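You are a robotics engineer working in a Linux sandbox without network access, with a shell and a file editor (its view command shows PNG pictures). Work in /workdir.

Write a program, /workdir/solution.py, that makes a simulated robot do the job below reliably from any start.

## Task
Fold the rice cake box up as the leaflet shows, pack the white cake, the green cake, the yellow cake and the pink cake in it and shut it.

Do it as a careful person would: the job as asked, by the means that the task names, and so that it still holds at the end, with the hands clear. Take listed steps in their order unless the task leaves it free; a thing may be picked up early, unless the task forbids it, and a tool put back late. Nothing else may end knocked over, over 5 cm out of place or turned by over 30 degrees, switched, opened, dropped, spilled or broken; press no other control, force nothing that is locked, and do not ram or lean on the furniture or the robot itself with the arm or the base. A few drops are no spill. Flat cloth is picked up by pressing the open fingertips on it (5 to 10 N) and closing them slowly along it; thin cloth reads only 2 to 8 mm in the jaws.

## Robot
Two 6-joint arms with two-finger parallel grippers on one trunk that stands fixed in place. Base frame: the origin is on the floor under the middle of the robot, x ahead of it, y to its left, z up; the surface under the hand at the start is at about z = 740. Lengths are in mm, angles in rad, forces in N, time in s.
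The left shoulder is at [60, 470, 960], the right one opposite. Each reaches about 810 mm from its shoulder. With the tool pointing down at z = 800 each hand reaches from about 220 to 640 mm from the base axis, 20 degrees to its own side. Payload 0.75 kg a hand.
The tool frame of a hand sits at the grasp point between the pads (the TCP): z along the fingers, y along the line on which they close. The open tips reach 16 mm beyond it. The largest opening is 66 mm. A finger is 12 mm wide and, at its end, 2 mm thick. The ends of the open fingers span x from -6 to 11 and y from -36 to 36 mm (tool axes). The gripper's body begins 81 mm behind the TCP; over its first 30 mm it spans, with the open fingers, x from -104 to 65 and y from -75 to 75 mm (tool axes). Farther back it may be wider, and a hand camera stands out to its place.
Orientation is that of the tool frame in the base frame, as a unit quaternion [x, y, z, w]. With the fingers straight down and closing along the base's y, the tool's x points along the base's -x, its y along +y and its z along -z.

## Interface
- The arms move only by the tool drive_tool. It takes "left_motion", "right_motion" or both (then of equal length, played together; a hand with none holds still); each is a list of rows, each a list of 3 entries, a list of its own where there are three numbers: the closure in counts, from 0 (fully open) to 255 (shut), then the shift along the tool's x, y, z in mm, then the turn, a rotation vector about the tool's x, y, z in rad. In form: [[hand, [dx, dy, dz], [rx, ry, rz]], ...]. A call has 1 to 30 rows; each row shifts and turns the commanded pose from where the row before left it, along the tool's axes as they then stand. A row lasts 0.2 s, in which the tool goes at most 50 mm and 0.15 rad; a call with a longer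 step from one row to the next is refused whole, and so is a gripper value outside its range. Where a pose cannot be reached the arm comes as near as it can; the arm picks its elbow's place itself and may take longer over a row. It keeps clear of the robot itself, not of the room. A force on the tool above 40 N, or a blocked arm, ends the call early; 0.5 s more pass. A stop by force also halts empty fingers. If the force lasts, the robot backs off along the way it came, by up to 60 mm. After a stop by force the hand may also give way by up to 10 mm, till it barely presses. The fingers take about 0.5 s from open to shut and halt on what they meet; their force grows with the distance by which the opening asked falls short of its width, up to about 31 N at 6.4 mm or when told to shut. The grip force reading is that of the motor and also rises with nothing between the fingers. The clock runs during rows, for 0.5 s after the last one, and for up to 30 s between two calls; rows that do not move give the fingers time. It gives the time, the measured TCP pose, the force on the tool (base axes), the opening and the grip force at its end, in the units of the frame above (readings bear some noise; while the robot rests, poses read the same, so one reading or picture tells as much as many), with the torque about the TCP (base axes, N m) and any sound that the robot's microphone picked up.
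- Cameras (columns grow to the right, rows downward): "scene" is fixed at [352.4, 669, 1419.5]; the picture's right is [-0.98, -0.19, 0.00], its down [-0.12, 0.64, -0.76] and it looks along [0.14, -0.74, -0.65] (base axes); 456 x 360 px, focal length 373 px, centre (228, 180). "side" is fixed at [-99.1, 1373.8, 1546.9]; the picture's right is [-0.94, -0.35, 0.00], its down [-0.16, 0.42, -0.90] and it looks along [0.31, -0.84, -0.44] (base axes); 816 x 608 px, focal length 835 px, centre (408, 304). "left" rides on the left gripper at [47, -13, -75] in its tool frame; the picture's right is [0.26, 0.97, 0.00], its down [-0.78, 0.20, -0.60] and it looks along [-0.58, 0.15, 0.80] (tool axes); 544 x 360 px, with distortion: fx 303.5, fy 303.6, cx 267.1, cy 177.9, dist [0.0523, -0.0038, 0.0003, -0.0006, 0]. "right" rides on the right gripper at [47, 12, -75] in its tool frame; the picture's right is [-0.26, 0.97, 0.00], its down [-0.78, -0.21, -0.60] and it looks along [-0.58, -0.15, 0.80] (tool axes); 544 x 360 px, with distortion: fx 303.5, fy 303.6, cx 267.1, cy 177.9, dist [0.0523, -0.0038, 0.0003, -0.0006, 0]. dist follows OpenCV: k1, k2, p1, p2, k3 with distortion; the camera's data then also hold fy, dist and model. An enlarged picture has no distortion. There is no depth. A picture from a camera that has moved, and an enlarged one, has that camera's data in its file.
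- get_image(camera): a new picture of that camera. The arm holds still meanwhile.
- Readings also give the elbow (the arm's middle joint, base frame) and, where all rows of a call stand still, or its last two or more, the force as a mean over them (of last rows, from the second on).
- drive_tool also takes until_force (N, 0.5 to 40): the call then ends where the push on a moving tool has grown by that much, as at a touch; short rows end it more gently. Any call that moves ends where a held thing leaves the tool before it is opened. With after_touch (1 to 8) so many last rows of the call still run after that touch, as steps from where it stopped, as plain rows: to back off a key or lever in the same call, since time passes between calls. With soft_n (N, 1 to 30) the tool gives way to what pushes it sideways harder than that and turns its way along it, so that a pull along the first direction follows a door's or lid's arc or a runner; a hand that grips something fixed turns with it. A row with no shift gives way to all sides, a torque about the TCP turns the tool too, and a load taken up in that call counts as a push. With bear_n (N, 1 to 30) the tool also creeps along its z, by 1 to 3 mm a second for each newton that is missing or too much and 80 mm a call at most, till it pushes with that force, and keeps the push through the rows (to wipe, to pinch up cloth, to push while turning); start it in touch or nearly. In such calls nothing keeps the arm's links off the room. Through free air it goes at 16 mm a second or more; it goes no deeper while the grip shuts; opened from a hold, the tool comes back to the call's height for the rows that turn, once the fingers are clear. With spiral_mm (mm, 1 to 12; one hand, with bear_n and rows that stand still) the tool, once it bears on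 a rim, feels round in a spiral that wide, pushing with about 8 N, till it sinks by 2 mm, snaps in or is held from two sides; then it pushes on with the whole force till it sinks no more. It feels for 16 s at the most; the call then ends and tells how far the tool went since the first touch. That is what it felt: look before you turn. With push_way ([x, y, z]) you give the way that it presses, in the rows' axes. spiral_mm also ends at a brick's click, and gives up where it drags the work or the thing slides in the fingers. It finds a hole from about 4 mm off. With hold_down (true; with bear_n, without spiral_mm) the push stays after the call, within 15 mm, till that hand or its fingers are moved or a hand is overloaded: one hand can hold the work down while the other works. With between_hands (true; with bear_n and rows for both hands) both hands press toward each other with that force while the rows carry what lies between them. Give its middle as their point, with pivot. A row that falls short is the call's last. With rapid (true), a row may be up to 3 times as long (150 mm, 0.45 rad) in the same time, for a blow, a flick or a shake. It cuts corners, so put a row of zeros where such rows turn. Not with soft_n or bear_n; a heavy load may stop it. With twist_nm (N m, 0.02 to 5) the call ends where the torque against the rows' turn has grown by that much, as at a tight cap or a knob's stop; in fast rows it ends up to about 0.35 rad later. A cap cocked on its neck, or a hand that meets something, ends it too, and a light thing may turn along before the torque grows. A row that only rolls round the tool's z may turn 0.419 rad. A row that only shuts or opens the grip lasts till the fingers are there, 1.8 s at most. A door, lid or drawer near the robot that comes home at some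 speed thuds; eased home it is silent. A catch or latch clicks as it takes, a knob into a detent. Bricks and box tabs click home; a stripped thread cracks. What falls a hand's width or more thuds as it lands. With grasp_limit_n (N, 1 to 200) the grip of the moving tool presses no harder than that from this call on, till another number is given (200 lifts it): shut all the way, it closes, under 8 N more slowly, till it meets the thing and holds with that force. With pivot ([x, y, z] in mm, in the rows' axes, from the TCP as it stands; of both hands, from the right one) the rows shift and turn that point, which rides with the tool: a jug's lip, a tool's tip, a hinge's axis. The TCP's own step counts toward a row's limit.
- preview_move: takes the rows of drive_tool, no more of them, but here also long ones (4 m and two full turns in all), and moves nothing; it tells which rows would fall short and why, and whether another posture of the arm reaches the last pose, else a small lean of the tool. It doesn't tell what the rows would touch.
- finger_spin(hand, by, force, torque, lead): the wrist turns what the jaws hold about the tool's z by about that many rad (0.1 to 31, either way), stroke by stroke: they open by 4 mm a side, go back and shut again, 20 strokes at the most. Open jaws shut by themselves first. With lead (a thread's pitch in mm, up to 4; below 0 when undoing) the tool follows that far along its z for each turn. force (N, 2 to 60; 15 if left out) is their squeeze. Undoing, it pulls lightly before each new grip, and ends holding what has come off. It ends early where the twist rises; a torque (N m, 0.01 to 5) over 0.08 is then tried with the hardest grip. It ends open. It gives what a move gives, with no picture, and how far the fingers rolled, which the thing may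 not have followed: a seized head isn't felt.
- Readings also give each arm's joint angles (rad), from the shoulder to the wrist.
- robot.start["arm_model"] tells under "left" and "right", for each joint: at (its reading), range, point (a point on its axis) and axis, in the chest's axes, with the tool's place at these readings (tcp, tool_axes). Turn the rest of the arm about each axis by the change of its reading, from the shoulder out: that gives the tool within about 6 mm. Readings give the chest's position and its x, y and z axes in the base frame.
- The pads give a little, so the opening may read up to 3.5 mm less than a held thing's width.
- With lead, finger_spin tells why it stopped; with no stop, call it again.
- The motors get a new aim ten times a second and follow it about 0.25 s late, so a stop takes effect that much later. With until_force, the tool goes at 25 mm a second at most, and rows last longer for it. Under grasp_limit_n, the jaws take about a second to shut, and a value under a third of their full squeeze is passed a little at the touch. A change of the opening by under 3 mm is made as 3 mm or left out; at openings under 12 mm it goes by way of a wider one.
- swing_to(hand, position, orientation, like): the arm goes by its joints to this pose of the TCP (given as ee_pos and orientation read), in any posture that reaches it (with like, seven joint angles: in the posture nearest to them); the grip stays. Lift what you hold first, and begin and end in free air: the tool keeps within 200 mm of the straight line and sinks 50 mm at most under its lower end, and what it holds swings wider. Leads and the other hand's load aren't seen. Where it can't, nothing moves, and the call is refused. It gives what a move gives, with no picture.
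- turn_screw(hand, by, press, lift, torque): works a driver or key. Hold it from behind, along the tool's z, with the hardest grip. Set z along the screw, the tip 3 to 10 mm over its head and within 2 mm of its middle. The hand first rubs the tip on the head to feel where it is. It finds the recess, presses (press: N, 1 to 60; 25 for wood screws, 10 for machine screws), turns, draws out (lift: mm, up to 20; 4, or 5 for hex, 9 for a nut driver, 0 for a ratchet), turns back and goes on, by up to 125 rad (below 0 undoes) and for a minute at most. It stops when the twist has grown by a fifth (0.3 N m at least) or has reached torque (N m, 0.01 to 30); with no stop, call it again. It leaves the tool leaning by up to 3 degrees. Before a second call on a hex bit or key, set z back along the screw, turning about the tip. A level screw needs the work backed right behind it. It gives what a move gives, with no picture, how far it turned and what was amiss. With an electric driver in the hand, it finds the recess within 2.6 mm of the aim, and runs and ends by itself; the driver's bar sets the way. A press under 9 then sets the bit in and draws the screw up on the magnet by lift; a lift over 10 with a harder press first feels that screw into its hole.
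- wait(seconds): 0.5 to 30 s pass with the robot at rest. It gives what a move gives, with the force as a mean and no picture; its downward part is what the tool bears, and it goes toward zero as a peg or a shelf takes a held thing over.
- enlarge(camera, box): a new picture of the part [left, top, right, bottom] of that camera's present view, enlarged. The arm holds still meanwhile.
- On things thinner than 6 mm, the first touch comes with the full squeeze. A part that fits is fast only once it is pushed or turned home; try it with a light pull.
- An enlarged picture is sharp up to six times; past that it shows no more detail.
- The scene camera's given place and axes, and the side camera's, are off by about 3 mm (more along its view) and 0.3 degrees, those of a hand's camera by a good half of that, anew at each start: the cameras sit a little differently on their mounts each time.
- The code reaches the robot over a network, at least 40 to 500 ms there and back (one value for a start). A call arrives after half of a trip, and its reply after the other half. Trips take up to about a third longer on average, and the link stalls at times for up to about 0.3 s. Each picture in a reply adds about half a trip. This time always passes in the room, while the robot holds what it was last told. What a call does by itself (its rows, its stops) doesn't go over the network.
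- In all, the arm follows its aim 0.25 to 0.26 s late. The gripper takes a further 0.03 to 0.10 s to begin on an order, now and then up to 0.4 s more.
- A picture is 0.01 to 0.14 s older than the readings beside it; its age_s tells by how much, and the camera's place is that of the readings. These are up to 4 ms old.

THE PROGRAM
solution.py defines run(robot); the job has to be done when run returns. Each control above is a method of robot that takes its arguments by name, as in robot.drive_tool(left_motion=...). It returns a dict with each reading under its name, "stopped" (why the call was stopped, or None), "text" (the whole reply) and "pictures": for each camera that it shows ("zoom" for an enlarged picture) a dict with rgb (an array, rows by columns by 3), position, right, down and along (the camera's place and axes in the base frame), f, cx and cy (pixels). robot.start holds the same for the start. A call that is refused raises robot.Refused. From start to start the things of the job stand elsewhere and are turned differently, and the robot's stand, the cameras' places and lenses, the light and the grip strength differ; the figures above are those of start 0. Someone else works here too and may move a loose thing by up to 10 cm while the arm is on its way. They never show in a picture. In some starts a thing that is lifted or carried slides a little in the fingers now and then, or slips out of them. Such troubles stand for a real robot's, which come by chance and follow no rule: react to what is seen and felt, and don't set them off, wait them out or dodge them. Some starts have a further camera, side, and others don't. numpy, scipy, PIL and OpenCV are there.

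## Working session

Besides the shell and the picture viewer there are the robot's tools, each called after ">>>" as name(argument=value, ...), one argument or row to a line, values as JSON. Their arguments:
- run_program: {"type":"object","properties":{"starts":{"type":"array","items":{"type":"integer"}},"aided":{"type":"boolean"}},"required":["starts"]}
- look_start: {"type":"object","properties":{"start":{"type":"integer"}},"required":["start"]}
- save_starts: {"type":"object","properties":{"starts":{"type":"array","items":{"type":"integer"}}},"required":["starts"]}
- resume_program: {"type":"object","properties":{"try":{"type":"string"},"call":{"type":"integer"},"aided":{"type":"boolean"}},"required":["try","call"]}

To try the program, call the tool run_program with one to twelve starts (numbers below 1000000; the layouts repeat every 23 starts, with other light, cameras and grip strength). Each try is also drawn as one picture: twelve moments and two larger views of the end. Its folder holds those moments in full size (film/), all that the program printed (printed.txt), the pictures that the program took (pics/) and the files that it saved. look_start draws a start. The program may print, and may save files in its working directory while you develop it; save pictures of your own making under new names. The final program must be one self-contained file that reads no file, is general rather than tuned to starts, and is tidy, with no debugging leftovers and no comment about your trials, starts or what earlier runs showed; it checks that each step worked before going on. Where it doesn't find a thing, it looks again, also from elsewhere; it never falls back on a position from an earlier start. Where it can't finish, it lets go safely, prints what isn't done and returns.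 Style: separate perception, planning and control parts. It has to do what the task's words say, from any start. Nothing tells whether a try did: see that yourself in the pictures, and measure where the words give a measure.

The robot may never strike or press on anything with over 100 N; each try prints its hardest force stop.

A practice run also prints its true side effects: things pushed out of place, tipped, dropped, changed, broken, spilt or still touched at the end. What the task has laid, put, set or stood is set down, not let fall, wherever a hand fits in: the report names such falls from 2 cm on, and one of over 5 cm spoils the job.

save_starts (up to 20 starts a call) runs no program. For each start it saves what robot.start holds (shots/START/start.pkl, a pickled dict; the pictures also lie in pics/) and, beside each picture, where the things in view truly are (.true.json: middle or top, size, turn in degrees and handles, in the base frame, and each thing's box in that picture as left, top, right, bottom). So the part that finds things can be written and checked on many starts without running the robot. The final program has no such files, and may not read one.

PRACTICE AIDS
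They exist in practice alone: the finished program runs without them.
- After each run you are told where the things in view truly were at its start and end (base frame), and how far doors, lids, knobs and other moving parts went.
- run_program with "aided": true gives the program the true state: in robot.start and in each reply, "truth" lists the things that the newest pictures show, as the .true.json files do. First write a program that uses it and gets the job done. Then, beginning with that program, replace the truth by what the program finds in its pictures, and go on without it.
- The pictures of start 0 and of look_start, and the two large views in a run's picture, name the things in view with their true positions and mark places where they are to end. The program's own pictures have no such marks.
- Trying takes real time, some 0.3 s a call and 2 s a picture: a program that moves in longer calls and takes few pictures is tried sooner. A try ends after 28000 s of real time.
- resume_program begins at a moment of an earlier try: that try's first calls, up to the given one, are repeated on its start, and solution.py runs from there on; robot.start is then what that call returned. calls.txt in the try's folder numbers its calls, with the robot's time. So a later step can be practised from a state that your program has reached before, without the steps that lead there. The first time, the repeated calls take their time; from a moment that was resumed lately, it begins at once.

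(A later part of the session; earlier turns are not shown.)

```bash
cd /workdir; cat src/p4_control.py
```

```text
# ======================================================================================
# Control
# ======================================================================================

STIFFNESS = vec(43, 265, 227, 10, 37, 10) * 1000
FRICTION = vec(5, 11, 10, 4, 3, 6) / 1000
FULL_SQUEEZE, FIRM, SHOULDER = 200, 11.0, 1
Servo = namedtuple("Servo", "q lead command gap load")


class Stopped(Exception):
    """A move that ended early."""


class Link:
    """The robot's controls and its latest readings."""

    def __init__(self, robot):
        self.robot, self.reading, self.clicks = robot, robot.start, 0

    def call(self, name, **arguments):
        reply = getattr(self.robot, name)(**arguments)
        if "left_ee_pos" in reply:
            self.reading = reply
        self.clicks += sum(line.count("click") for line in reply["text"].splitlines() if line.startswith("heard"))
        return reply

    def joints(self, hand):
        return np.array(self.reading[hand + "_joint angles"])[JOINTS]

    def pose(self, hand):
        return frame(Rotation.from_quat(self.reading[hand + "_orientation"]).as_matrix(), self.reading[hand + "_ee_pos"])


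def capped(v, length):
    return v * min(1, length / (np.linalg.norm(v) + 1e-9))


def between(a, b, share):
    R = a.R @ rotation(rotvec_of(a.R.T @ b.R) * share)
    return Aim(a.tip + (b.tip - a.tip) * share, R, a.gap + (b.gap - a.gap) * share, a.load + (b.load - a.load) * share)


class Hand:
    """One arm. Its aims are given in the frame of its work and hold for where the tool truly is.

    The joints are soft, so the command leads the aim by the joints' friction, their sag, and as
    much as they yield under the load that the aim asks for. In a firm press the shoulder's friction
    is not led, as that would make the press swing.
    """

    def __init__(self, name, link, tracker):
        self.name, self.link, self.tracker, self.arm = name, link, tracker, tracker.arms[name]
        self.frame, self.flip, self.sag = np.eye(4), 1, np.zeros(6)
        self.servo = self.at_rest(OPEN)

    def at_rest(self, gap):
        """The servo after a stop, when the measured pose has become the commanded one."""
        return Servo(self.link.joints(self.name), np.zeros(6), self.link.pose(self.name), gap, np.zeros(6))

    @property
    def gap(self):
        return self.link.reading[self.name + "_finger_gap"]

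    @property
    def squeeze(self):
        return self.link.reading[self.name + "_grip_force"]

    @property
    def force(self):
        return np.array(self.link.reading[self.name + "_wrist_force"])

    @property
    def tool(self):
        return self.tracker.tool(self.name, self.link.joints(self.name))

    def in_work(self, tool, gap, load=np.zeros(6)):
        return carried(Aim(apply(tool, TIP), flipped(tool[:3, :3], self.flip), gap, load), inverse(self.frame))

    @property
    def aim(self):
        return self.in_work(self.tracker.tool(self.name, self.servo.q), self.servo.gap, self.servo.load)

    def readings(self, aim, bend=None):
        tool = self.frame @ tool_of(aim, self.flip)
        return self.tracker.readings(self.name, tool, bend or (1 if self.servo.q[4] >= 0 else -1))

    def rows_for(self, a, b, step, spin, ramp):
        """How many rows it takes from one aim to the next."""
        joints = np.abs(self.readings(b) - self.readings(a)).max()
        return int(np.ceil(max(np.linalg.norm(b.tip - a.tip) / step, np.linalg.norm(rotvec_of(a.R.T @ b.R)) / spin,
                               np.linalg.norm((b.load - a.load)[:3]) / ramp, min(8, joints / 0.22), 1) - 1e-3))

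    def row(self, servo, aim, steady):
        """The row that takes the servo on to this aim, and the servo after it."""
        q, load = self.readings(aim), carried(aim, self.frame).load
        lead = servo.lead if steady else np.clip(servo.lead + 3 * (q - servo.q), -FRICTION, FRICTION)
        if -load[2] > FIRM:
            lead = lead * (np.arange(6) != SHOULDER)
        tool, points, directions = self.arm.chain(q + self.tracker.state[Tracker.OFFSET[self.name]])
        torque = np.cross(directions, apply(tool, TIP) - points) @ load[:3] + directions @ load[3:]
        move = inverse(servo.command) @ self.arm.forward(q + lead - self.sag + torque / STIFFNESS)
        shift, spin = capped(move[:3, 3], 49.5), capped(rotvec_of(move[:3, :3]), 0.149)
        closure = int(round(np.clip(255 * (1 - aim.gap / OPEN), 0, 255)))
        return ([closure, shift.tolist(), spin.tolist()],
                Servo(q, lead, servo.command @ frame(rotation(spin), shift), aim.gap, load))

    def go(self, *aims, **options):
        drive({self: aims}, **options)

    def ask(self, gap):
        """Makes the next move ask for this opening from its first row on."""
        self.servo = self.servo._replace(gap=gap)

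    def grip(self, gap, rows=3, **options):
        self.ask(gap)
        self.go(self.aim, hold=rows - 1, **options)

    def pinch(self, way_in):
        """Comes down round a standing panel and takes it."""
        self.go(way_in[-2], learn=0.8)
        self.go(way_in[-1], step=15, learn=0.6)
        self.grip(0.0, grasp_limit_n=FULL_SQUEEZE)

    def release(self, gap=40.0, distance=60.0):
        """Stops pressing, lets go, and draws the fingers back along themselves."""
        self.servo = self.servo._replace(load=np.zeros(6))
        self.grip(max(gap, self.servo.gap), 2)
        self.go(backed(self.aim, distance), learn=0.6, grasp_limit_n=FULL_SQUEEZE)

    def drag(self, path):
        """Bears on the card under the fingertips and takes it along the path."""
        pulls = 3.5 * unit(np.diff([aim.tip for aim in path], axis=0))
        self.go(*path[:1] * 7, *[aim._replace(load=np.r_[pull, 0, 0, 0]) for aim, pull in zip(path[1:], pulls)],
                step=21, ramp=8, hold=1, bear_n=8)
        self.servo = self.at_rest(self.servo.gap)

    def swing(self, q):
        tool = self.arm.forward(q)
        self.link.call("swing_to", hand=self.name, position=tool[:3, 3].tolist(), like=np.insert(q, 2, 0).tolist(),
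                       orientation=Rotation.from_matrix(tool[:3, :3]).as_quat().tolist())
        self.servo = self.at_rest(self.servo.gap)


def subdivide(paths, step, spin, ramp):
    """The paths in rows of equal count, no row going or turning or pressing on by more than is given."""
    rows, last = {hand: [] for hand in paths}, {hand: hand.aim for hand in paths}
    for aims in zip(*paths.values()):
        aims = dict(zip(paths, aims))
        count = max(hand.rows_for(last[hand], aim, step, spin, ramp) for hand, aim in aims.items())
        for hand, aim in aims.items():
            rows[hand] += [between(last[hand], aim, (i + 1) / count) for i in range(count)]
        last = aims
    return rows


def drive(paths, step=30.0, spin=0.12, ramp=2.5, hold=0, learn=0.0, steady=False, laden=False, **options):
    """Takes one hand or both through their aims; raises Stopped where they are kept from it.

    learn is the share of the joints' final error that counts as sag from then on. The card leaving
    the fingers ends the move only if it is laden.
    """
    pending = {hand: aims + aims[-1:] * hold for hand, aims in subdivide(paths, step, spin, ramp).items()}
    link = next(iter(paths)).link
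    while all(pending.values()):
        motions = {}
        for hand, aims in pending.items():
            rows = motions[hand.name + "_motion"] = []
            for aim in aims[:30]:
                row, hand.servo = hand.row(hand.servo, aim, steady)
                rows.append(row)
        reply = link.call("drive_tool", **motions, **options)
        done, stop = len(rows), reply["stopped"] or ("out of reach" if "out of reach" in reply["text"] else None)
        if stop:
            for hand in paths:
                hand.servo = hand.at_rest(hand.servo.gap if "held thing left" in stop else min(hand.gap, hand.servo.gap))
            row = re.search(r"row (\d+)", stop)
            if laden or "held thing left" not in stop or not row:
                raise Stopped(stop)
            done = max(int(row.group(1)) - 1, 1)
        pending = {hand: aims[done:] for hand, aims in pending.items()}
    for hand in paths:
        hand.sag = np.clip(hand.sag + learn * (link.joints(hand.name) - hand.servo.q), -0.08, 0.08)


class Stroke:
    """Plays a Straddle. The squeeze is kept up by asking for a narrower opening at every push."""

    NARROWER = 3.3

    def __init__(self, hand, way, ease):
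        self.hand, self.way, self.lean, self.ask = hand, way, way.level, OPEN
        self.wanted = self.press = max(16.0, (28.0 if way.angle < 45 else 23.0) - ease)

    def seat(self):
        hand, way = self.hand, self.way
        if way.hooked:
            span = way.span
            hand.go(shifted(way.hook(way.HOOK, OPEN, way.lift + 10), way.wide), learn=0.8)
            hand.go(shifted(way.hook(way.HOOK, OPEN, 5), way.wide), step=12, learn=0.8)
            hand.go(shifted(way.hook(way.HOOK, OPEN), way.wide / 2), way.hook(way.HOOK, span + 6), step=4, hold=1)
            hand.ask(span)
            hand.go(*[way.hook(lean, span + more)._replace(gap=span) for lean, more in ((10, 4), (7, 1), (3, 0))],
                    step=4, grasp_limit_n=7)
        else:
            span = OPEN
            hand.go(way.over(way.lift + way.edge + 10), learn=0.8)
            hand.go(way.over(max(way.edge - 12, 8)), shifted(way.aim(way.level, span, span), 8 * UP), step=15, learn=0.8)
        hand.go(way.aim(way.level, span, span), way.aim(way.level, span, span, self.press), step=4, ramp=5)

    def push(self, lean, span, ask, squeeze, share=1.0, wait=1, **options):
        self.lean, self.ask = lean, ask
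        self.hand.ask(ask)
        aim = self.way.aim(lean, span, ask, self.press, share)
        self.hand.go(*[self.hand.aim] * wait, aim, spin=0.149, ramp=12, grasp_limit_n=squeeze, **options)

    def follow(self, lean, span, squeeze):
        """A push on a panel that gives way freely: arm and fingers move in step."""
        self.lean, self.ask, start = lean, span, self.hand.aim
        aim = self.way.aim(lean, span, span, self.press)
        self.hand.go(*[between(start, aim, share) for share in (1 / 3, 2 / 3, 1)], ramp=12, grasp_limit_n=squeeze)

    def regulate(self, most):
        change = np.clip(min(most, self.wanted) - self.hand.force[2], -6, 2)
        self.press = np.clip(self.press + change, FIRM + 1, self.wanted + 2)

    def pry(self):
        """Lifts the edge of a panel that lies on the table; gives the fold reached."""
        hand, span = self.hand, self.way.span
        self.ask = span - 5
        for count, lean in enumerate((-4, -3, -2.2, -1.5)):
            self.push(lean, span + 1, self.ask - self.NARROWER, 7, wait=0, hold=2 if count else 4, steady=True)
            if hand.gap < span + 1.5:
                break
        for count, lean in enumerate((12, 22, 30, 38)):
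            self.regulate(np.interp(lean, (15, 36), (27, 22)))
            gap = hand.gap
            self.push(lean, gap - 0.7, self.ask - self.NARROWER, 7, wait=2 if count else 0)
            if hand.squeeze < 1.5 and hand.gap < gap - 3.5:
                return lean + 4.0
        return 50.0

    def fold(self, target):
        """Folds a raised panel over towards the standing finger; gives the fold reached."""
        hand, way = self.hand, self.way
        most = next((lean for lean in range(26, 38) if way.limit(lean) >= target + 6), 38)
        goal = way.gap_at(min(target, way.limit(most)), most)
        self.push(way.level, way.span - (3 if way.angle > 40 else 0), way.span - 7, 7, wait=0, hold=3)
        first, stalls = hand.gap, 0
        for _ in range(14):
            gap = hand.gap
            slack, ask = gap - self.ask < 2.5, max(goal - 1.5, min(self.ask - self.NARROWER, gap - 10))
            self.regulate(20)
            lean, squeeze = min(most, self.lean + 9), 7 if gap > first - 16 else 13
            if slack:
                self.follow(lean, ask, squeeze)
            else:
                self.push(lean, gap - 2, ask, squeeze)
            stalls = stalls + 1 if self.lean >= most and gap - hand.gap < 1.5 else 0
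            if self.lean >= most and (hand.gap < goal + 0.5 or stalls >= 2):
                break
        if way.depth > 36 and 115 < way.fold_at(hand.gap, self.lean) < target - 6:
            self.bear_down(target)
        return way.fold_at(hand.gap, self.lean)

    def bear_down(self, target):
        """Rolls the load from the standing finger over to the one that lies on the panel."""
        hand, way = self.hand, self.way
        for lean, share in zip(np.linspace(self.lean, 20, 4)[1:], (0.2, -0.5, -1.0)):
            self.push(lean, hand.gap - 1, max(way.gap_at(target, 20) - 2, hand.gap - 7), 13, share, hold=1)

    def leave(self):
        """Lets the panel spring back while the standing finger still holds the box, then comes away."""
        hand, way = self.hand, self.way
        hand.ask(hand.gap)
        hand.go(way.aim(self.lean, OPEN, OPEN, min(self.press, 18)), step=6, ramp=12, grasp_limit_n=FULL_SQUEEZE)
        path = [shifted(way.aim(lean, OPEN, OPEN), 6 * UP) for lean in np.linspace(self.lean, 0, 6)]
        hand.go(*path, way.over(way.lift + way.crease.width + 24), spin=0.149, ramp=20)
```

```bash
cd /workdir; cat src/p5_job.py
```

```text
# ======================================================================================
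# The job
# ======================================================================================

class Workplace:
    """Both hands and all cameras at the table: looking, getting to the work, and making room for it."""

    LOOKOUTS = {"left": vec(290, 430, TABLE + 330), "right": vec(290, -260, TABLE + 330)}

    def __init__(self, robot):
        self.link = Link(robot)
        chest = np.array(robot.start["chest position"])
        self.tracker = Tracker({name: Arm(robot.start["arm_model"][name], chest) for name in HANDS})
        self.eyes, self.room = Eyes(self.link, self.tracker), Room()
        self.planner = Planner(self.tracker, self.room)
        self.hands = {name: Hand(name, self.link, self.tracker) for name in HANDS}
        self.agenda = []

    @property
    def angles(self):
        return self.tracker.angles

    def travel(self, hand, aim, T=np.eye(4), posture=Posture(1, 1), laden=False):
        """Takes the hand through free air to an aim in the frame T."""
        hand.frame, hand.flip = T, posture.flip
        goal = hand.readings(aim, posture.bend)
        if goal[4] * hand.servo.q[4] < 0:
            self.pass_to(hand, self.aloft(hand, hand.servo.q), aim.gap, laden)
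            hand.swing(self.aloft(hand, goal))
        self.pass_to(hand, goal, aim.gap, laden)

    def aloft(self, hand, q):
        """The same posture with the shoulder raised till the hand is well above the box."""
        q = q.copy()
        while self.tracker.tool(hand.name, q)[2, 3] < TABLE + 225:
            q[1] -= 0.03
        return q

    def pass_to(self, hand, q, gap, laden):
        tools = self.planner.passage(hand.name, hand.servo.q, q, laden)
        hand.go(*[hand.in_work(tool, gap) for tool in tools], step=45, spin=0.14, ramp=10, learn=0.6, laden=laden)

    def view(self, hand, eye, target):
        """Points the hand's camera from eye at target, unless it does so already."""
        aim, tool = viewpoint(self.eyes.mounts[hand.name], eye, target), hand.tool
        if np.linalg.norm(tool[:3, 3] - tool_of(aim)[:3, 3]) > 35 or np.linalg.norm(rotvec_of(aim.R.T @ tool[:3, :3])) > 0.25:
            self.travel(hand, aim)

    def park(self, *names):
        """Takes these hands out of the way, to where they watch the box."""
        for name in names:
            self.view(self.hands[name], self.LOOKOUTS[name], edge_points(self.tracker.frames).mean(axis=0))

    def look(self, guesses=({},), cameras=HANDS):
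        """Finds the box without moving the hands; tells whether that worked."""
        self.tracker.loosen(4, 1.5)
        pictures = self.eyes.pictures(cameras)
        if self.eyes.track(pictures, guesses):
            return True
        pictures += self.eyes.pictures([name for name in (*HANDS, *self.eyes.fixed) if name not in cameras], 450)
        place = place_of(self.tracker.box)
        return self.eyes.search(pictures, place, 140, place[2] + np.arange(-60, 61, 4), guesses)

    def see(self, guesses=({},), cameras=HANDS):
        """Finds the box, from elsewhere if need be."""
        if self.look(guesses, cameras):
            return
        for shift in (vec(0, 0, 0), vec(110, 0, 30)):
            for name, hand in self.hands.items():
                self.view(hand, self.LOOKOUTS[name] + shift, apply(self.tracker.box, 50 * U))
            if self.look(guesses):
                return
        raise Failure("the box cannot be found")

    def reach_for(self, plan, names):
        """Brings these hands to the start of the plan and looks; tells whether the box is as planned."""
        self.park(*[name for name in HANDS if name not in names])
        for name in names:
            self.travel(self.hands[name], plan.way.keys[name][0], self.tracker.box, plan.postures[name])
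        self.see(cameras=HANDS if len(names) == 1 else (*HANDS, "scene"))
        for name in names:
            hand, start = self.hands[name], plan.way.keys[name][0]
            hand.frame = self.tracker.box
            if np.linalg.norm(hand.aim.tip - start.tip) > 18 or np.linalg.norm(rotvec_of(start.R.T @ hand.aim.R)) > 0.15:
                return False
        return True

    def approach(self, task, names=None):
        """Gets to the start of a task; gives the plan, fitted to the panels as they were last seen."""
        for _ in range(4):
            plan = self.make_room(task)
            if self.reach_for(plan, names or list(plan.way.keys)):
                return plan._replace(way=task(self.angles)[plan.index])
        raise Failure("the box does not stay in its place")

    def make_room(self, task):
        """Moves the box if the task cannot be done where it is; gives the plan for the task."""
        for needed in Planner.ENOUGH * vec(1, 0.7, 0.5, 0.3, 0.1):
            ways = task(self.angles)
            plan = self.planner.choose(ways, self.tracker.box)
            if min(plan.margin, *self.planner.leeway(self.tracker.box[None])) >= needed:
                return plan
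            route = self.planner.route([ways] + [later(TYPICAL) for later in self.agenda])
            if len(route) < 2:
                break
            while len(route) > 1:
                route = self.slide(route)
        plan = self.planner.choose(task(self.angles), self.tracker.box)
        if plan.margin < 0:
            raise Failure("there is no place within reach to work on the box")
        return plan

    def moves(self, route):
        return inverse(self.tracker.box) @ on_table(*route[1:].T)

    def slide(self, route):
        """Moves the box along as much of the route as one grip allows; gives the rest of the route."""
        for count in range(len(route), 1, -1):
            plan = self.planner.choose(Slide.ways(self.moves(route[:count]), self.angles), self.tracker.box)
            if plan.margin > (6 if count > 2 else -5):
                break
        else:
            raise Failure("the box is out of reach")
        name, = plan.way.keys
        if not self.reach_for(plan, [name]):
            return []
        hand, way = self.hands[name], Slide(name, plan.way.wall, self.angles, self.moves(route[:count]))
        path = [aim._replace(gap=0.0 if way.wall else OPEN) for aim in way.keys[name][2:-1]]
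        if way.wall:
            hand.pinch(way.way_in)
            hold = inverse(hand.tool) @ self.tracker.box
            hand.go(*path[1:], step=15, spin=0.08, hold=1)
        else:
            hand.go(way.way_in[1], learn=0.8)
            hand.go(path[0], step=4)
            hold = inverse(hand.tool) @ self.tracker.box
            hand.drag(path)
        self.tracker.assume_place(place_of(hand.tool @ hold), 6, 4)
        hand.go(hand.in_work(hand.tool, hand.servo.gap))
        hand.release(distance=80 - hand.aim.tip[2])
        self.see()
        astray = np.abs(place_of(inverse(on_table(*route[count - 1])) @ self.tracker.box)) > (20, 20, 10)
        return [] if astray.any() else route[count - 1:]

    def free_hands(self):
        """After a stop: opens the hands and draws them back."""
        for hand in self.hands.values():
            if hand.tool[2, 3] < TABLE + 220:
                with suppress(Stopped):
                    hand.release(min(OPEN, hand.gap + 14), 20)
                    hand.go(shifted(backed(hand.aim, 25), 35 * UP))


class Job(Workplace):
    """The steps of the job. Each does its work again until the cameras show it done."""

    def __init__(self, robot):
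        super().__init__(robot)
        self.cakes, self.stops = {}, 0

    def steps(self):
        """What is to be done, each with its method and the task that needs room."""
        def panel(name, **rests):
            return f"raising the {name}", partial(self.raise_panel, name, **rests), partial(Straddle.ways, name)

        def start(spot, enough):
            return f"prying up the {spot}", partial(self.start_panel, spot, enough), partial(Straddle.ways, spot)

        ears = [f"{side} {end} ear" for end in ("front", "back") for side in HANDS]
        return [
            ("finding the blank", self.survey, None),
            *[step for side in HANDS for step in (start(f"{side} back ear", 12), start(f"{side} back ear's root", 6),
                                                  panel(f"{side} side", wanted=81, enough=72, fold=160))],
            *[(f"folding in the {name}", partial(self.fold_ear, name), partial(EarRoll.ways, name)) for name in ears],
            ("locking the front wall", self.lock_front, FrontRoll.ways),
            ("lifting the lid off the table", partial(self.crease_back, 63, 3), TipBack.ways),
            *[panel(f"{side} wing", wanted=86, enough=82, fold=169) for side in HANDS],
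            panel("flap", wanted=60, enough=52, fold=135),
            ("creasing the back wall", partial(self.crease_back, 97, 20), TipBack.ways),
            *[(f"packing the {name} cake", partial(self.pack, name), partial(Place.ways, [name])) for name in CAKES],
            ("shutting the lid", self.shut, Closing.ways),
        ]

    def persist(self, attempt, done, tries, guesses=lambda: ({},)):
        """Makes attempts until done() holds; tells whether it does in the end."""
        self.stops = 0
        for count in range(tries):
            if done():
                return True
            try:
                attempt(count)
            except Stopped:
                self.stops += 1
                self.free_hands()
                self.tracker.loosen(10, 5)
                self.see(guesses())
        return done()

    # ---- finding things ----------------------------------------------------------------

    def survey(self):
        """Finds the blank, the arms' errors, the cakes and the obstacles."""
        eyes, everywhere = self.eyes, (vec(400, 100), 270, np.arange(-180, 180, 5))
        pictures = list(eyes.fixed.values())
        if not eyes.search(pictures, *everywhere):
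            for name, hand in self.hands.items():
                self.view(hand, self.LOOKOUTS[name], vec(400, 100, TABLE))
            if not eyes.search([eyes.picture(name) for name in (*HANDS, *eyes.fixed)], *everywhere):
                raise Failure("the blank cannot be found")
        self.park(*HANDS)
        for name, hand in self.hands.items():
            for aim in [None] + self.planner.tour(name, eyes.mounts[name], hand.servo.q, 4):
                if aim:
                    with suppress(Stopped):
                        self.travel(hand, aim)
                views = eyes.pictures([name, "scene"])
                pictures.append(views[0])
                if not eyes.track(views):
                    self.see()
            self.park(name)
        pictures += self.survey_cakes(pictures)
        self.room.carve(eyes.views(pictures), self.tracker.frames, list(self.cakes.values()))

    def survey_cakes(self, pictures):
        """Notes where the cakes are; gives the further pictures that this took."""
        def on_board(x, y):
            return TABLE + BOARD_THICKNESS

        finds = [self.eyes.find_cake(name, pictures, vec(430, 0), 450, on_board) for name in ("yellow", "green")]
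        centre = np.mean([cake[:2] for cake in finds if cake] or [(430, -200)], axis=0)
        closer = [self.view_from_above(centre, turned) for turned in (-35, 35)]
        finds = {name: self.eyes.find_cake(name, closer, centre, 200, on_board) for name in CAKES}
        self.cakes = {name: cake for name, cake in finds.items() if cake}
        return closer

    def view_from_above(self, place, turned=0.0):
        """A picture of this place by the right hand's camera."""
        hand, target = self.hands["right"], vec(*place[:2], TABLE)
        away = (target - hand.arm.shoulder) * vec(1, 1, 0)
        back = max(170, np.linalg.norm(away) - 430)
        self.view(hand, target - back * turn(UP, turned * 170 / back) @ unit(away) + 300 * UP, target)
        return self.eyes.picture("right")

    def inside(self, x, y, spare=0.0):
        u, v, _ = apply(inverse(self.tracker.box), (x, y, TABLE))
        return abs(u - 1.6) < 77 - spare and abs(v) < 85 - spare

    def floor_at(self, x, y):
        return TABLE + (CARD if self.inside(x, y) else BOARD_THICKNESS if self.room.raised(x, y) else 0)

    def find_cake(self, name):
        """Looks for the cake where it was last seen, then farther and from elsewhere."""
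        last = vec(*self.cakes[name][:2]) if name in self.cakes else vec(430, -150)
        cake = self.eyes.find_cake(name, [self.view_from_above(last)], last, 140, self.floor_at)
        for place in (last, self.tracker.box[:2, 3], vec(400, -250)):
            if cake is None:
                pictures = [self.view_from_above(place, 30), *map(self.eyes.picture, ("left", *self.eyes.fixed))]
                cake = self.eyes.find_cake(name, pictures, place, 330, self.floor_at)
        if cake is None:
            raise Failure(f"the {name} cake cannot be found")
        self.cakes[name] = cake

    # ---- folding -----------------------------------------------------------------------

    def rests(self, name, *rests):
        """Guesses at a panel's angle; a side that has been folded far may have bent its ears."""
        ears = {ear: (min(self.angles[ear], 0), 14) for ear in HINGES if PANELS[ear].parent == name}
        return [{name: (rest, 7), **(ears if rest > 60 else {})} for rest in rests]

    def stroke(self, spot, fold=0.0):
        """Pries the panel up at this spot if it lies on the table, else folds it as far as that."""
        way = self.approach(partial(Straddle.ways, spot)).way
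        stroke = Stroke(self.hands[next(iter(way.keys))], way, 4.0 * self.stops)
        stroke.seat()
        rest = max(way.angle, spring_back(stroke.fold(fold) if fold and not way.flat else stroke.pry()))
        stroke.leave()
        self.tracker.loosen(8, 3)
        halfway = [(rest + way.angle) / 2] if rest > way.angle + 25 else []
        self.see(self.rests(way.crease.panel, rest, *halfway, way.angle))

    def start_panel(self, spot, enough):
        name = CREASES[spot].panel
        self.persist(lambda count: self.stroke(spot), lambda: self.angles[name] >= enough, 4,
                     lambda: self.rests(name, self.angles[name], 20))

    def raise_panel(self, name, wanted, enough, fold):
        """Folds a side, a wing or the flap beyond upright till it rests at the wanted angle."""
        def attempt(count):
            self.stroke(name, fold)

        def guesses():
            return self.rests(name, self.angles[name], 25, 50, 75)

        self.persist(attempt, lambda: self.angles[name] >= enough, 9, guesses)
        self.persist(attempt, lambda: not enough <= self.angles[name] < wanted, 2, guesses)
        if self.angles[name] < enough:
            raise Failure(f"the {name} does not stay up")

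    def fold_ear(self, name):
        def attempt(count):
            way = self.approach(partial(EarRoll.ways, name)).way
            hand = self.hands[next(iter(way.keys))]
            hand.pinch([way.aim(way.angle, 36.0, 28), way.aim(way.angle, 36.0)])
            fold = min(160 + 3 * count, 166)
            hand.go(*map(way.aim, np.linspace(way.angle, fold, 22)[1:]), spin=0.149, hold=1)
            hand.go(*map(way.aim, np.linspace(fold, 92, 9)[1:]), spin=0.149)
            hand.release(30.0, 48)
            self.tracker.loosen(15, 8)
            self.see([{name: (angle, 8)} for angle in (80, 55, way.angle)])

        def guesses():
            return [{name: (angle, 10)} for angle in (self.angles[name], 25, 55, 80)]

        if not self.persist(attempt, lambda: self.angles[name] >= 77, 4, guesses) and self.angles[name] < 70:
            raise Failure(f"the {name} does not stay in")

    def lock_front(self):
        """Rolls the front wall up and over the ears, and clicks the inner wall's tabs into their slots."""
        left, right = self.hands.values()

        def stages(*rests):
            return [dict(zip(("front", "top", "inner"), ((a, spread) for a in angles))) for *angles, spread in rests]

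        flat, curled, loose, home = (3, 0, 0, 5), (50, 45, 2, 8), (54, 55, 33, 9), (90, 82, 98, 3)

        def attempt(count):
            plan = self.approach(FrontRoll.ways, ["left"])
            way, wall = plan.way, self.angles["left side"]
            left.pinch(way.way_in)
            left.go(way.hold(0))
            self.tracker.assume_angle("left side", 90, 2)
            self.travel(right, way.over, left.frame, plan.postures["right"])
            self.look(cameras=("right", "scene"))
            right.frame = self.tracker.box
            if self.angles["top"] + self.angles["inner"] < 50:
                self.curl_front(way)
            self.tuck_front(way)
            left.release()
            self.tracker.assume_angle("left side", max(wall, 84), 4)
            self.park(*HANDS)
            self.see(guesses())

        def guesses():
            return stages(home) if self.link.clicks >= clicks + 2 else stages(home, loose, curled, flat)

        clicks = self.link.clicks
        self.persist(attempt, lambda: self.link.clicks >= clicks + 2 and front_is_up(self.angles), 5, guesses)
        if not front_is_up(self.angles):
            raise Failure("the inner wall does not click in")
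        for name in HINGES:
            if name.endswith(("side", "front ear")):
                self.tracker.assume_angle(name, 89.5, 1)

    def curl_front(self, way):
        left, right = self.hands.values()
        left.go(way.hold(8), spin=0.05, hold=1)
        right.go(way.lifter((-196, 22)), learn=0.8)
        right.go(way.lifter((-190, 9)), learn=0.5)
        drive({left: [way.hold(tilt) for tilt in (8, 3, 0)],
               right: [way.lifter((-178, 9)), way.raising(21), way.raising(25)]}, step=6)
        right.go(*map(way.raising, range(31, 62, 6)), *way.curling(), step=9)
        right.go(*way.leaving(), step=20)

    def tuck_front(self, way):
        right, entering = self.hands["right"], way.entering()
        right.go(*entering[:2], learn=0.8)
        right.go(*entering[2:], step=10)
        right.go(*[way.tucking(*stage) for stage in ((195, 17, 3), (210, 12, 6), (220, 8, 6))], step=5, hold=1)
        right.go(*[way.tucking(*stage) for stage in ((230, 4, 5), (240, 0, 5), (248, 0, 4))], step=4, hold=1)
        right.ask(0.0)
        right.go(way.clamp(0, 2), hold=1, grasp_limit_n=FULL_SQUEEZE)
        right.go(way.clamp(8), spin=0.05, hold=1)
        right.go(way.clamp(-2, 3), spin=0.05, hold=1)
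        right.release(40.0, 70)

    def crease_back(self, tip, enough):
        """Tips the box back by this angle or more, till the back wall rests at an angle that is enough."""
        def guesses():
            return [{"back": (back, 6), "lid": (1, 3)} for back in (1.5 * enough, 0.3 * enough, 2.4 * enough)]

        def attempt(count):
            way = self.approach(TipBack.ways).way
            hand, angles = self.hands[next(iter(way.keys))], np.linspace(0, min(tip + 8 * count, 97), 15)
            hand.pinch(way.way_in)
            hand.go(*[way.aim(angle, 4) for angle in angles[1:]], hold=2)
            hand.go(*[way.aim(angle, angle / 25) for angle in angles[-2::-1]], spin=0.149, hold=1)
            hand.release()
            self.tracker.loosen(8, 3)
            self.see(guesses())

        if not self.persist(attempt, lambda: self.angles["back"] >= enough, 4, guesses):
            raise Failure("the back wall does not take a crease")

    # ---- packing -----------------------------------------------------------------------

    def packed(self, name):
        return name in self.cakes and self.inside(*self.cakes[name][:2], spare=22)

    def pack(self, name):
        def attempt(count):
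            self.make_room(partial(Place.ways, [name]))
            self.park("left")
            self.find_cake(name)
            if not self.packed(name):
                pick = self.pick_up(name)
                if pick:
                    self.set_down(name, pick)

        if not self.persist(attempt, lambda: self.packed(name), 6):
            raise Failure(f"the {name} cake does not get into the box")
        self.room.measure([cake for other, cake in self.cakes.items() if not self.packed(other)])

    def pick_up(self, name):
        """Takes the cake with a lean that also suits its slot; gives the plan, or None if it has not got it."""
        hand, cake = self.hands["right"], self.cakes[name]
        self.room.measure([other for key, other in self.cakes.items() if key != name and not self.packed(key)])
        options = []
        for pitch in Place.PITCHES:
            plan = self.planner.choose([Pick(yaw, pitch) for yaw in (0, 90, 180, 270)], cake.frame)
            margin = min(plan.margin, self.planner.choose([Place([name], pitch)], self.tracker.box).margin)
            options.append((min(margin, 14) - abs(pitch - 22) / 5, margin, pitch, plan))
        _, margin, _, plan = max(options)
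        if margin < -5:
            raise Failure(f"the {name} cake is out of reach")
        over, grip, lifted = plan.way.keys["right"]
        self.travel(hand, over, cake.frame)
        seen = self.eyes.find_cake(name, [self.eyes.picture("right")], cake, 40, self.floor_at)
        if seen is None or np.hypot(seen.x - cake.x, seen.y - cake.y) > 20:
            return None
        self.cakes[name] = seen._replace(yaw=cake.yaw + (seen.yaw - cake.yaw + 45) % 90 - 45)
        hand.frame = self.cakes[name].frame
        hand.go(backed(grip, 32), learn=0.8)
        hand.go(grip, step=12, learn=0.6)
        hand.grip(0.0, 8, grasp_limit_n=3)
        if not CAKE_SIZE[0] - 6 < hand.gap < CAKE_SIZE[0] + 6:
            hand.release(OPEN, 70)
            return None
        hand.go(lifted._replace(gap=0.0), step=20, laden=True)
        return plan

    def set_down(self, name, pick):
        """Sets the held cake into its slot, or back where it was if the slot is no longer within reach."""
        hand, way, home = self.hands["right"], Place([name], pick.way.pitch), self.cakes[name].frame
        for _ in range(3):
            self.travel(hand, way.aim(name, 66), self.tracker.box, laden=True)
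            if not self.look() or self.planner.choose([way], self.tracker.box).margin < -5:
                break
            hand.frame = self.tracker.box
            if np.linalg.norm(hand.aim.tip - way.aim(name, 66).tip) < 12:
                hand.go(way.aim(name, 52), way.aim(name, 12), step=15, learn=0.6, laden=True)
                self.lower(way.aim(name, 1))
                self.look()
                slot = apply(self.tracker.box, (*SLOTS[name], 0))
                self.cakes[name] = self.eyes.find_cake(name, self.eyes.pictures(HANDS), slot, 40, self.floor_at) \
                    or self.cakes[name]
                return
        self.travel(hand, pick.way.keys["right"][2]._replace(gap=0.0), home, laden=True)
        self.lower(pick.way.grip._replace(gap=0.0))
        self.see()

    def lower(self, aim):
        hand = self.hands["right"]
        hand.go(aim, step=5, laden=True)
        hand.grip(hand.gap + 7)
        hand.go(shifted(hand.aim, 18 * UP), shifted(hand.aim, 85 * UP), step=15, learn=0.6)

    # ---- shutting ----------------------------------------------------------------------

    def shut(self):
        left, right = self.hands.values()

        def guesses():
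            stages = (88, 93, 88, 3), (75, 70, 75, 7), (62, 45, 72, 8), (55, 20, 72, 8), (35, 5, 72, 8)
            return [dict(zip(("back", "lid", "flap"), ((a, spread) for a in angles))) for *angles, spread in stages]

        def attempt(count):
            way = self.approach(Closing.ways).way
            drive({left: [way.behind], right: [way.tucker((-98, 38))]}, learn=0.8)
            right.go(way.tucker((-87, 36)), step=10, learn=0.5)
            left.go(*way.raising(), way.on_lid(70, 22, 44), step=16)
            left.go(*[way.on_lid(*stage) for stage in ((82, 26, 44), (90, 32, 45), (91, 45, 48))], step=8)
            left.go(way.on_lid(91, 55, 52), way.on_lid(91, 62, 53), step=6, hold=1)
            self.tracker.assume_angle("back", 90, 2)
            self.tracker.assume_angle("lid", 60, 5)
            if self.look(cameras=(*HANDS, "scene")):
                left.frame = right.frame = self.tracker.box
            self.tuck_flap(way, self.angles["back"] + self.angles["lid"] - 90, self.angles["flap"])
            self.park(*HANDS)
            self.see(guesses(), (*HANDS, "scene"))

        if not self.persist(attempt, lambda: self.angles["back"] > 82 and self.angles["back"] + self.angles["lid"] > 175,
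                            3, guesses):
            raise Failure("the lid does not stay shut")

    def tuck_flap(self, way, lid, flap):
        left, right = self.hands.values()

        def on_flap(*stage):
            return way.tucker(way.flap_point(*stage))

        touch = way.flap_point(lid, flap, 25)
        right.go(*map(way.tucker, ((-98, 50), touch + (-30, 0), touch + (-8, 6))), step=15, learn=0.6)
        right.go(*[on_flap(lid + 4 * k, flap + (110 - flap) * k, 25) for k in (0, 0.5, 1)], step=6, hold=1)
        drive({left: [way.on_lid(90, 70, 52), way.on_lid(90, 78, 50)],
               right: [on_flap(72, 108, 24), on_flap(79, 103, 17)]}, step=5, hold=1)
        drive({left: [way.on_lid(90, 82, 50, 1), way.on_lid(90, 84, 50, 1)],
               right: [way.tucker((-85, 66)), way.tucker((-100, 75))]}, step=5, hold=1)
        right.go(way.tucker((-80, 100)), way.tucker((-50, 85)), step=15, learn=0.6)
        right.go(way.tucker((-50, 55), 2), step=6, hold=1)
        left.go(*way.away(), step=15)
        right.go(way.tucker((-55, 80)), way.tucker((-120, 150)), step=15)


def run(robot):
    job = Job(robot)
    steps = job.steps()
    for number, (_, step, _) in enumerate(steps):
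        job.agenda = [task for _, _, task in steps[number:] if task]
        try:
            step()
        except (Failure, Stopped, robot.Refused) as trouble:
            job.free_hands()
            print(f"Given up: {trouble}. Not done: {', '.join(what for what, _, _ in steps[number:])}.")
            return
    print("The box is folded, packed and shut.")
```

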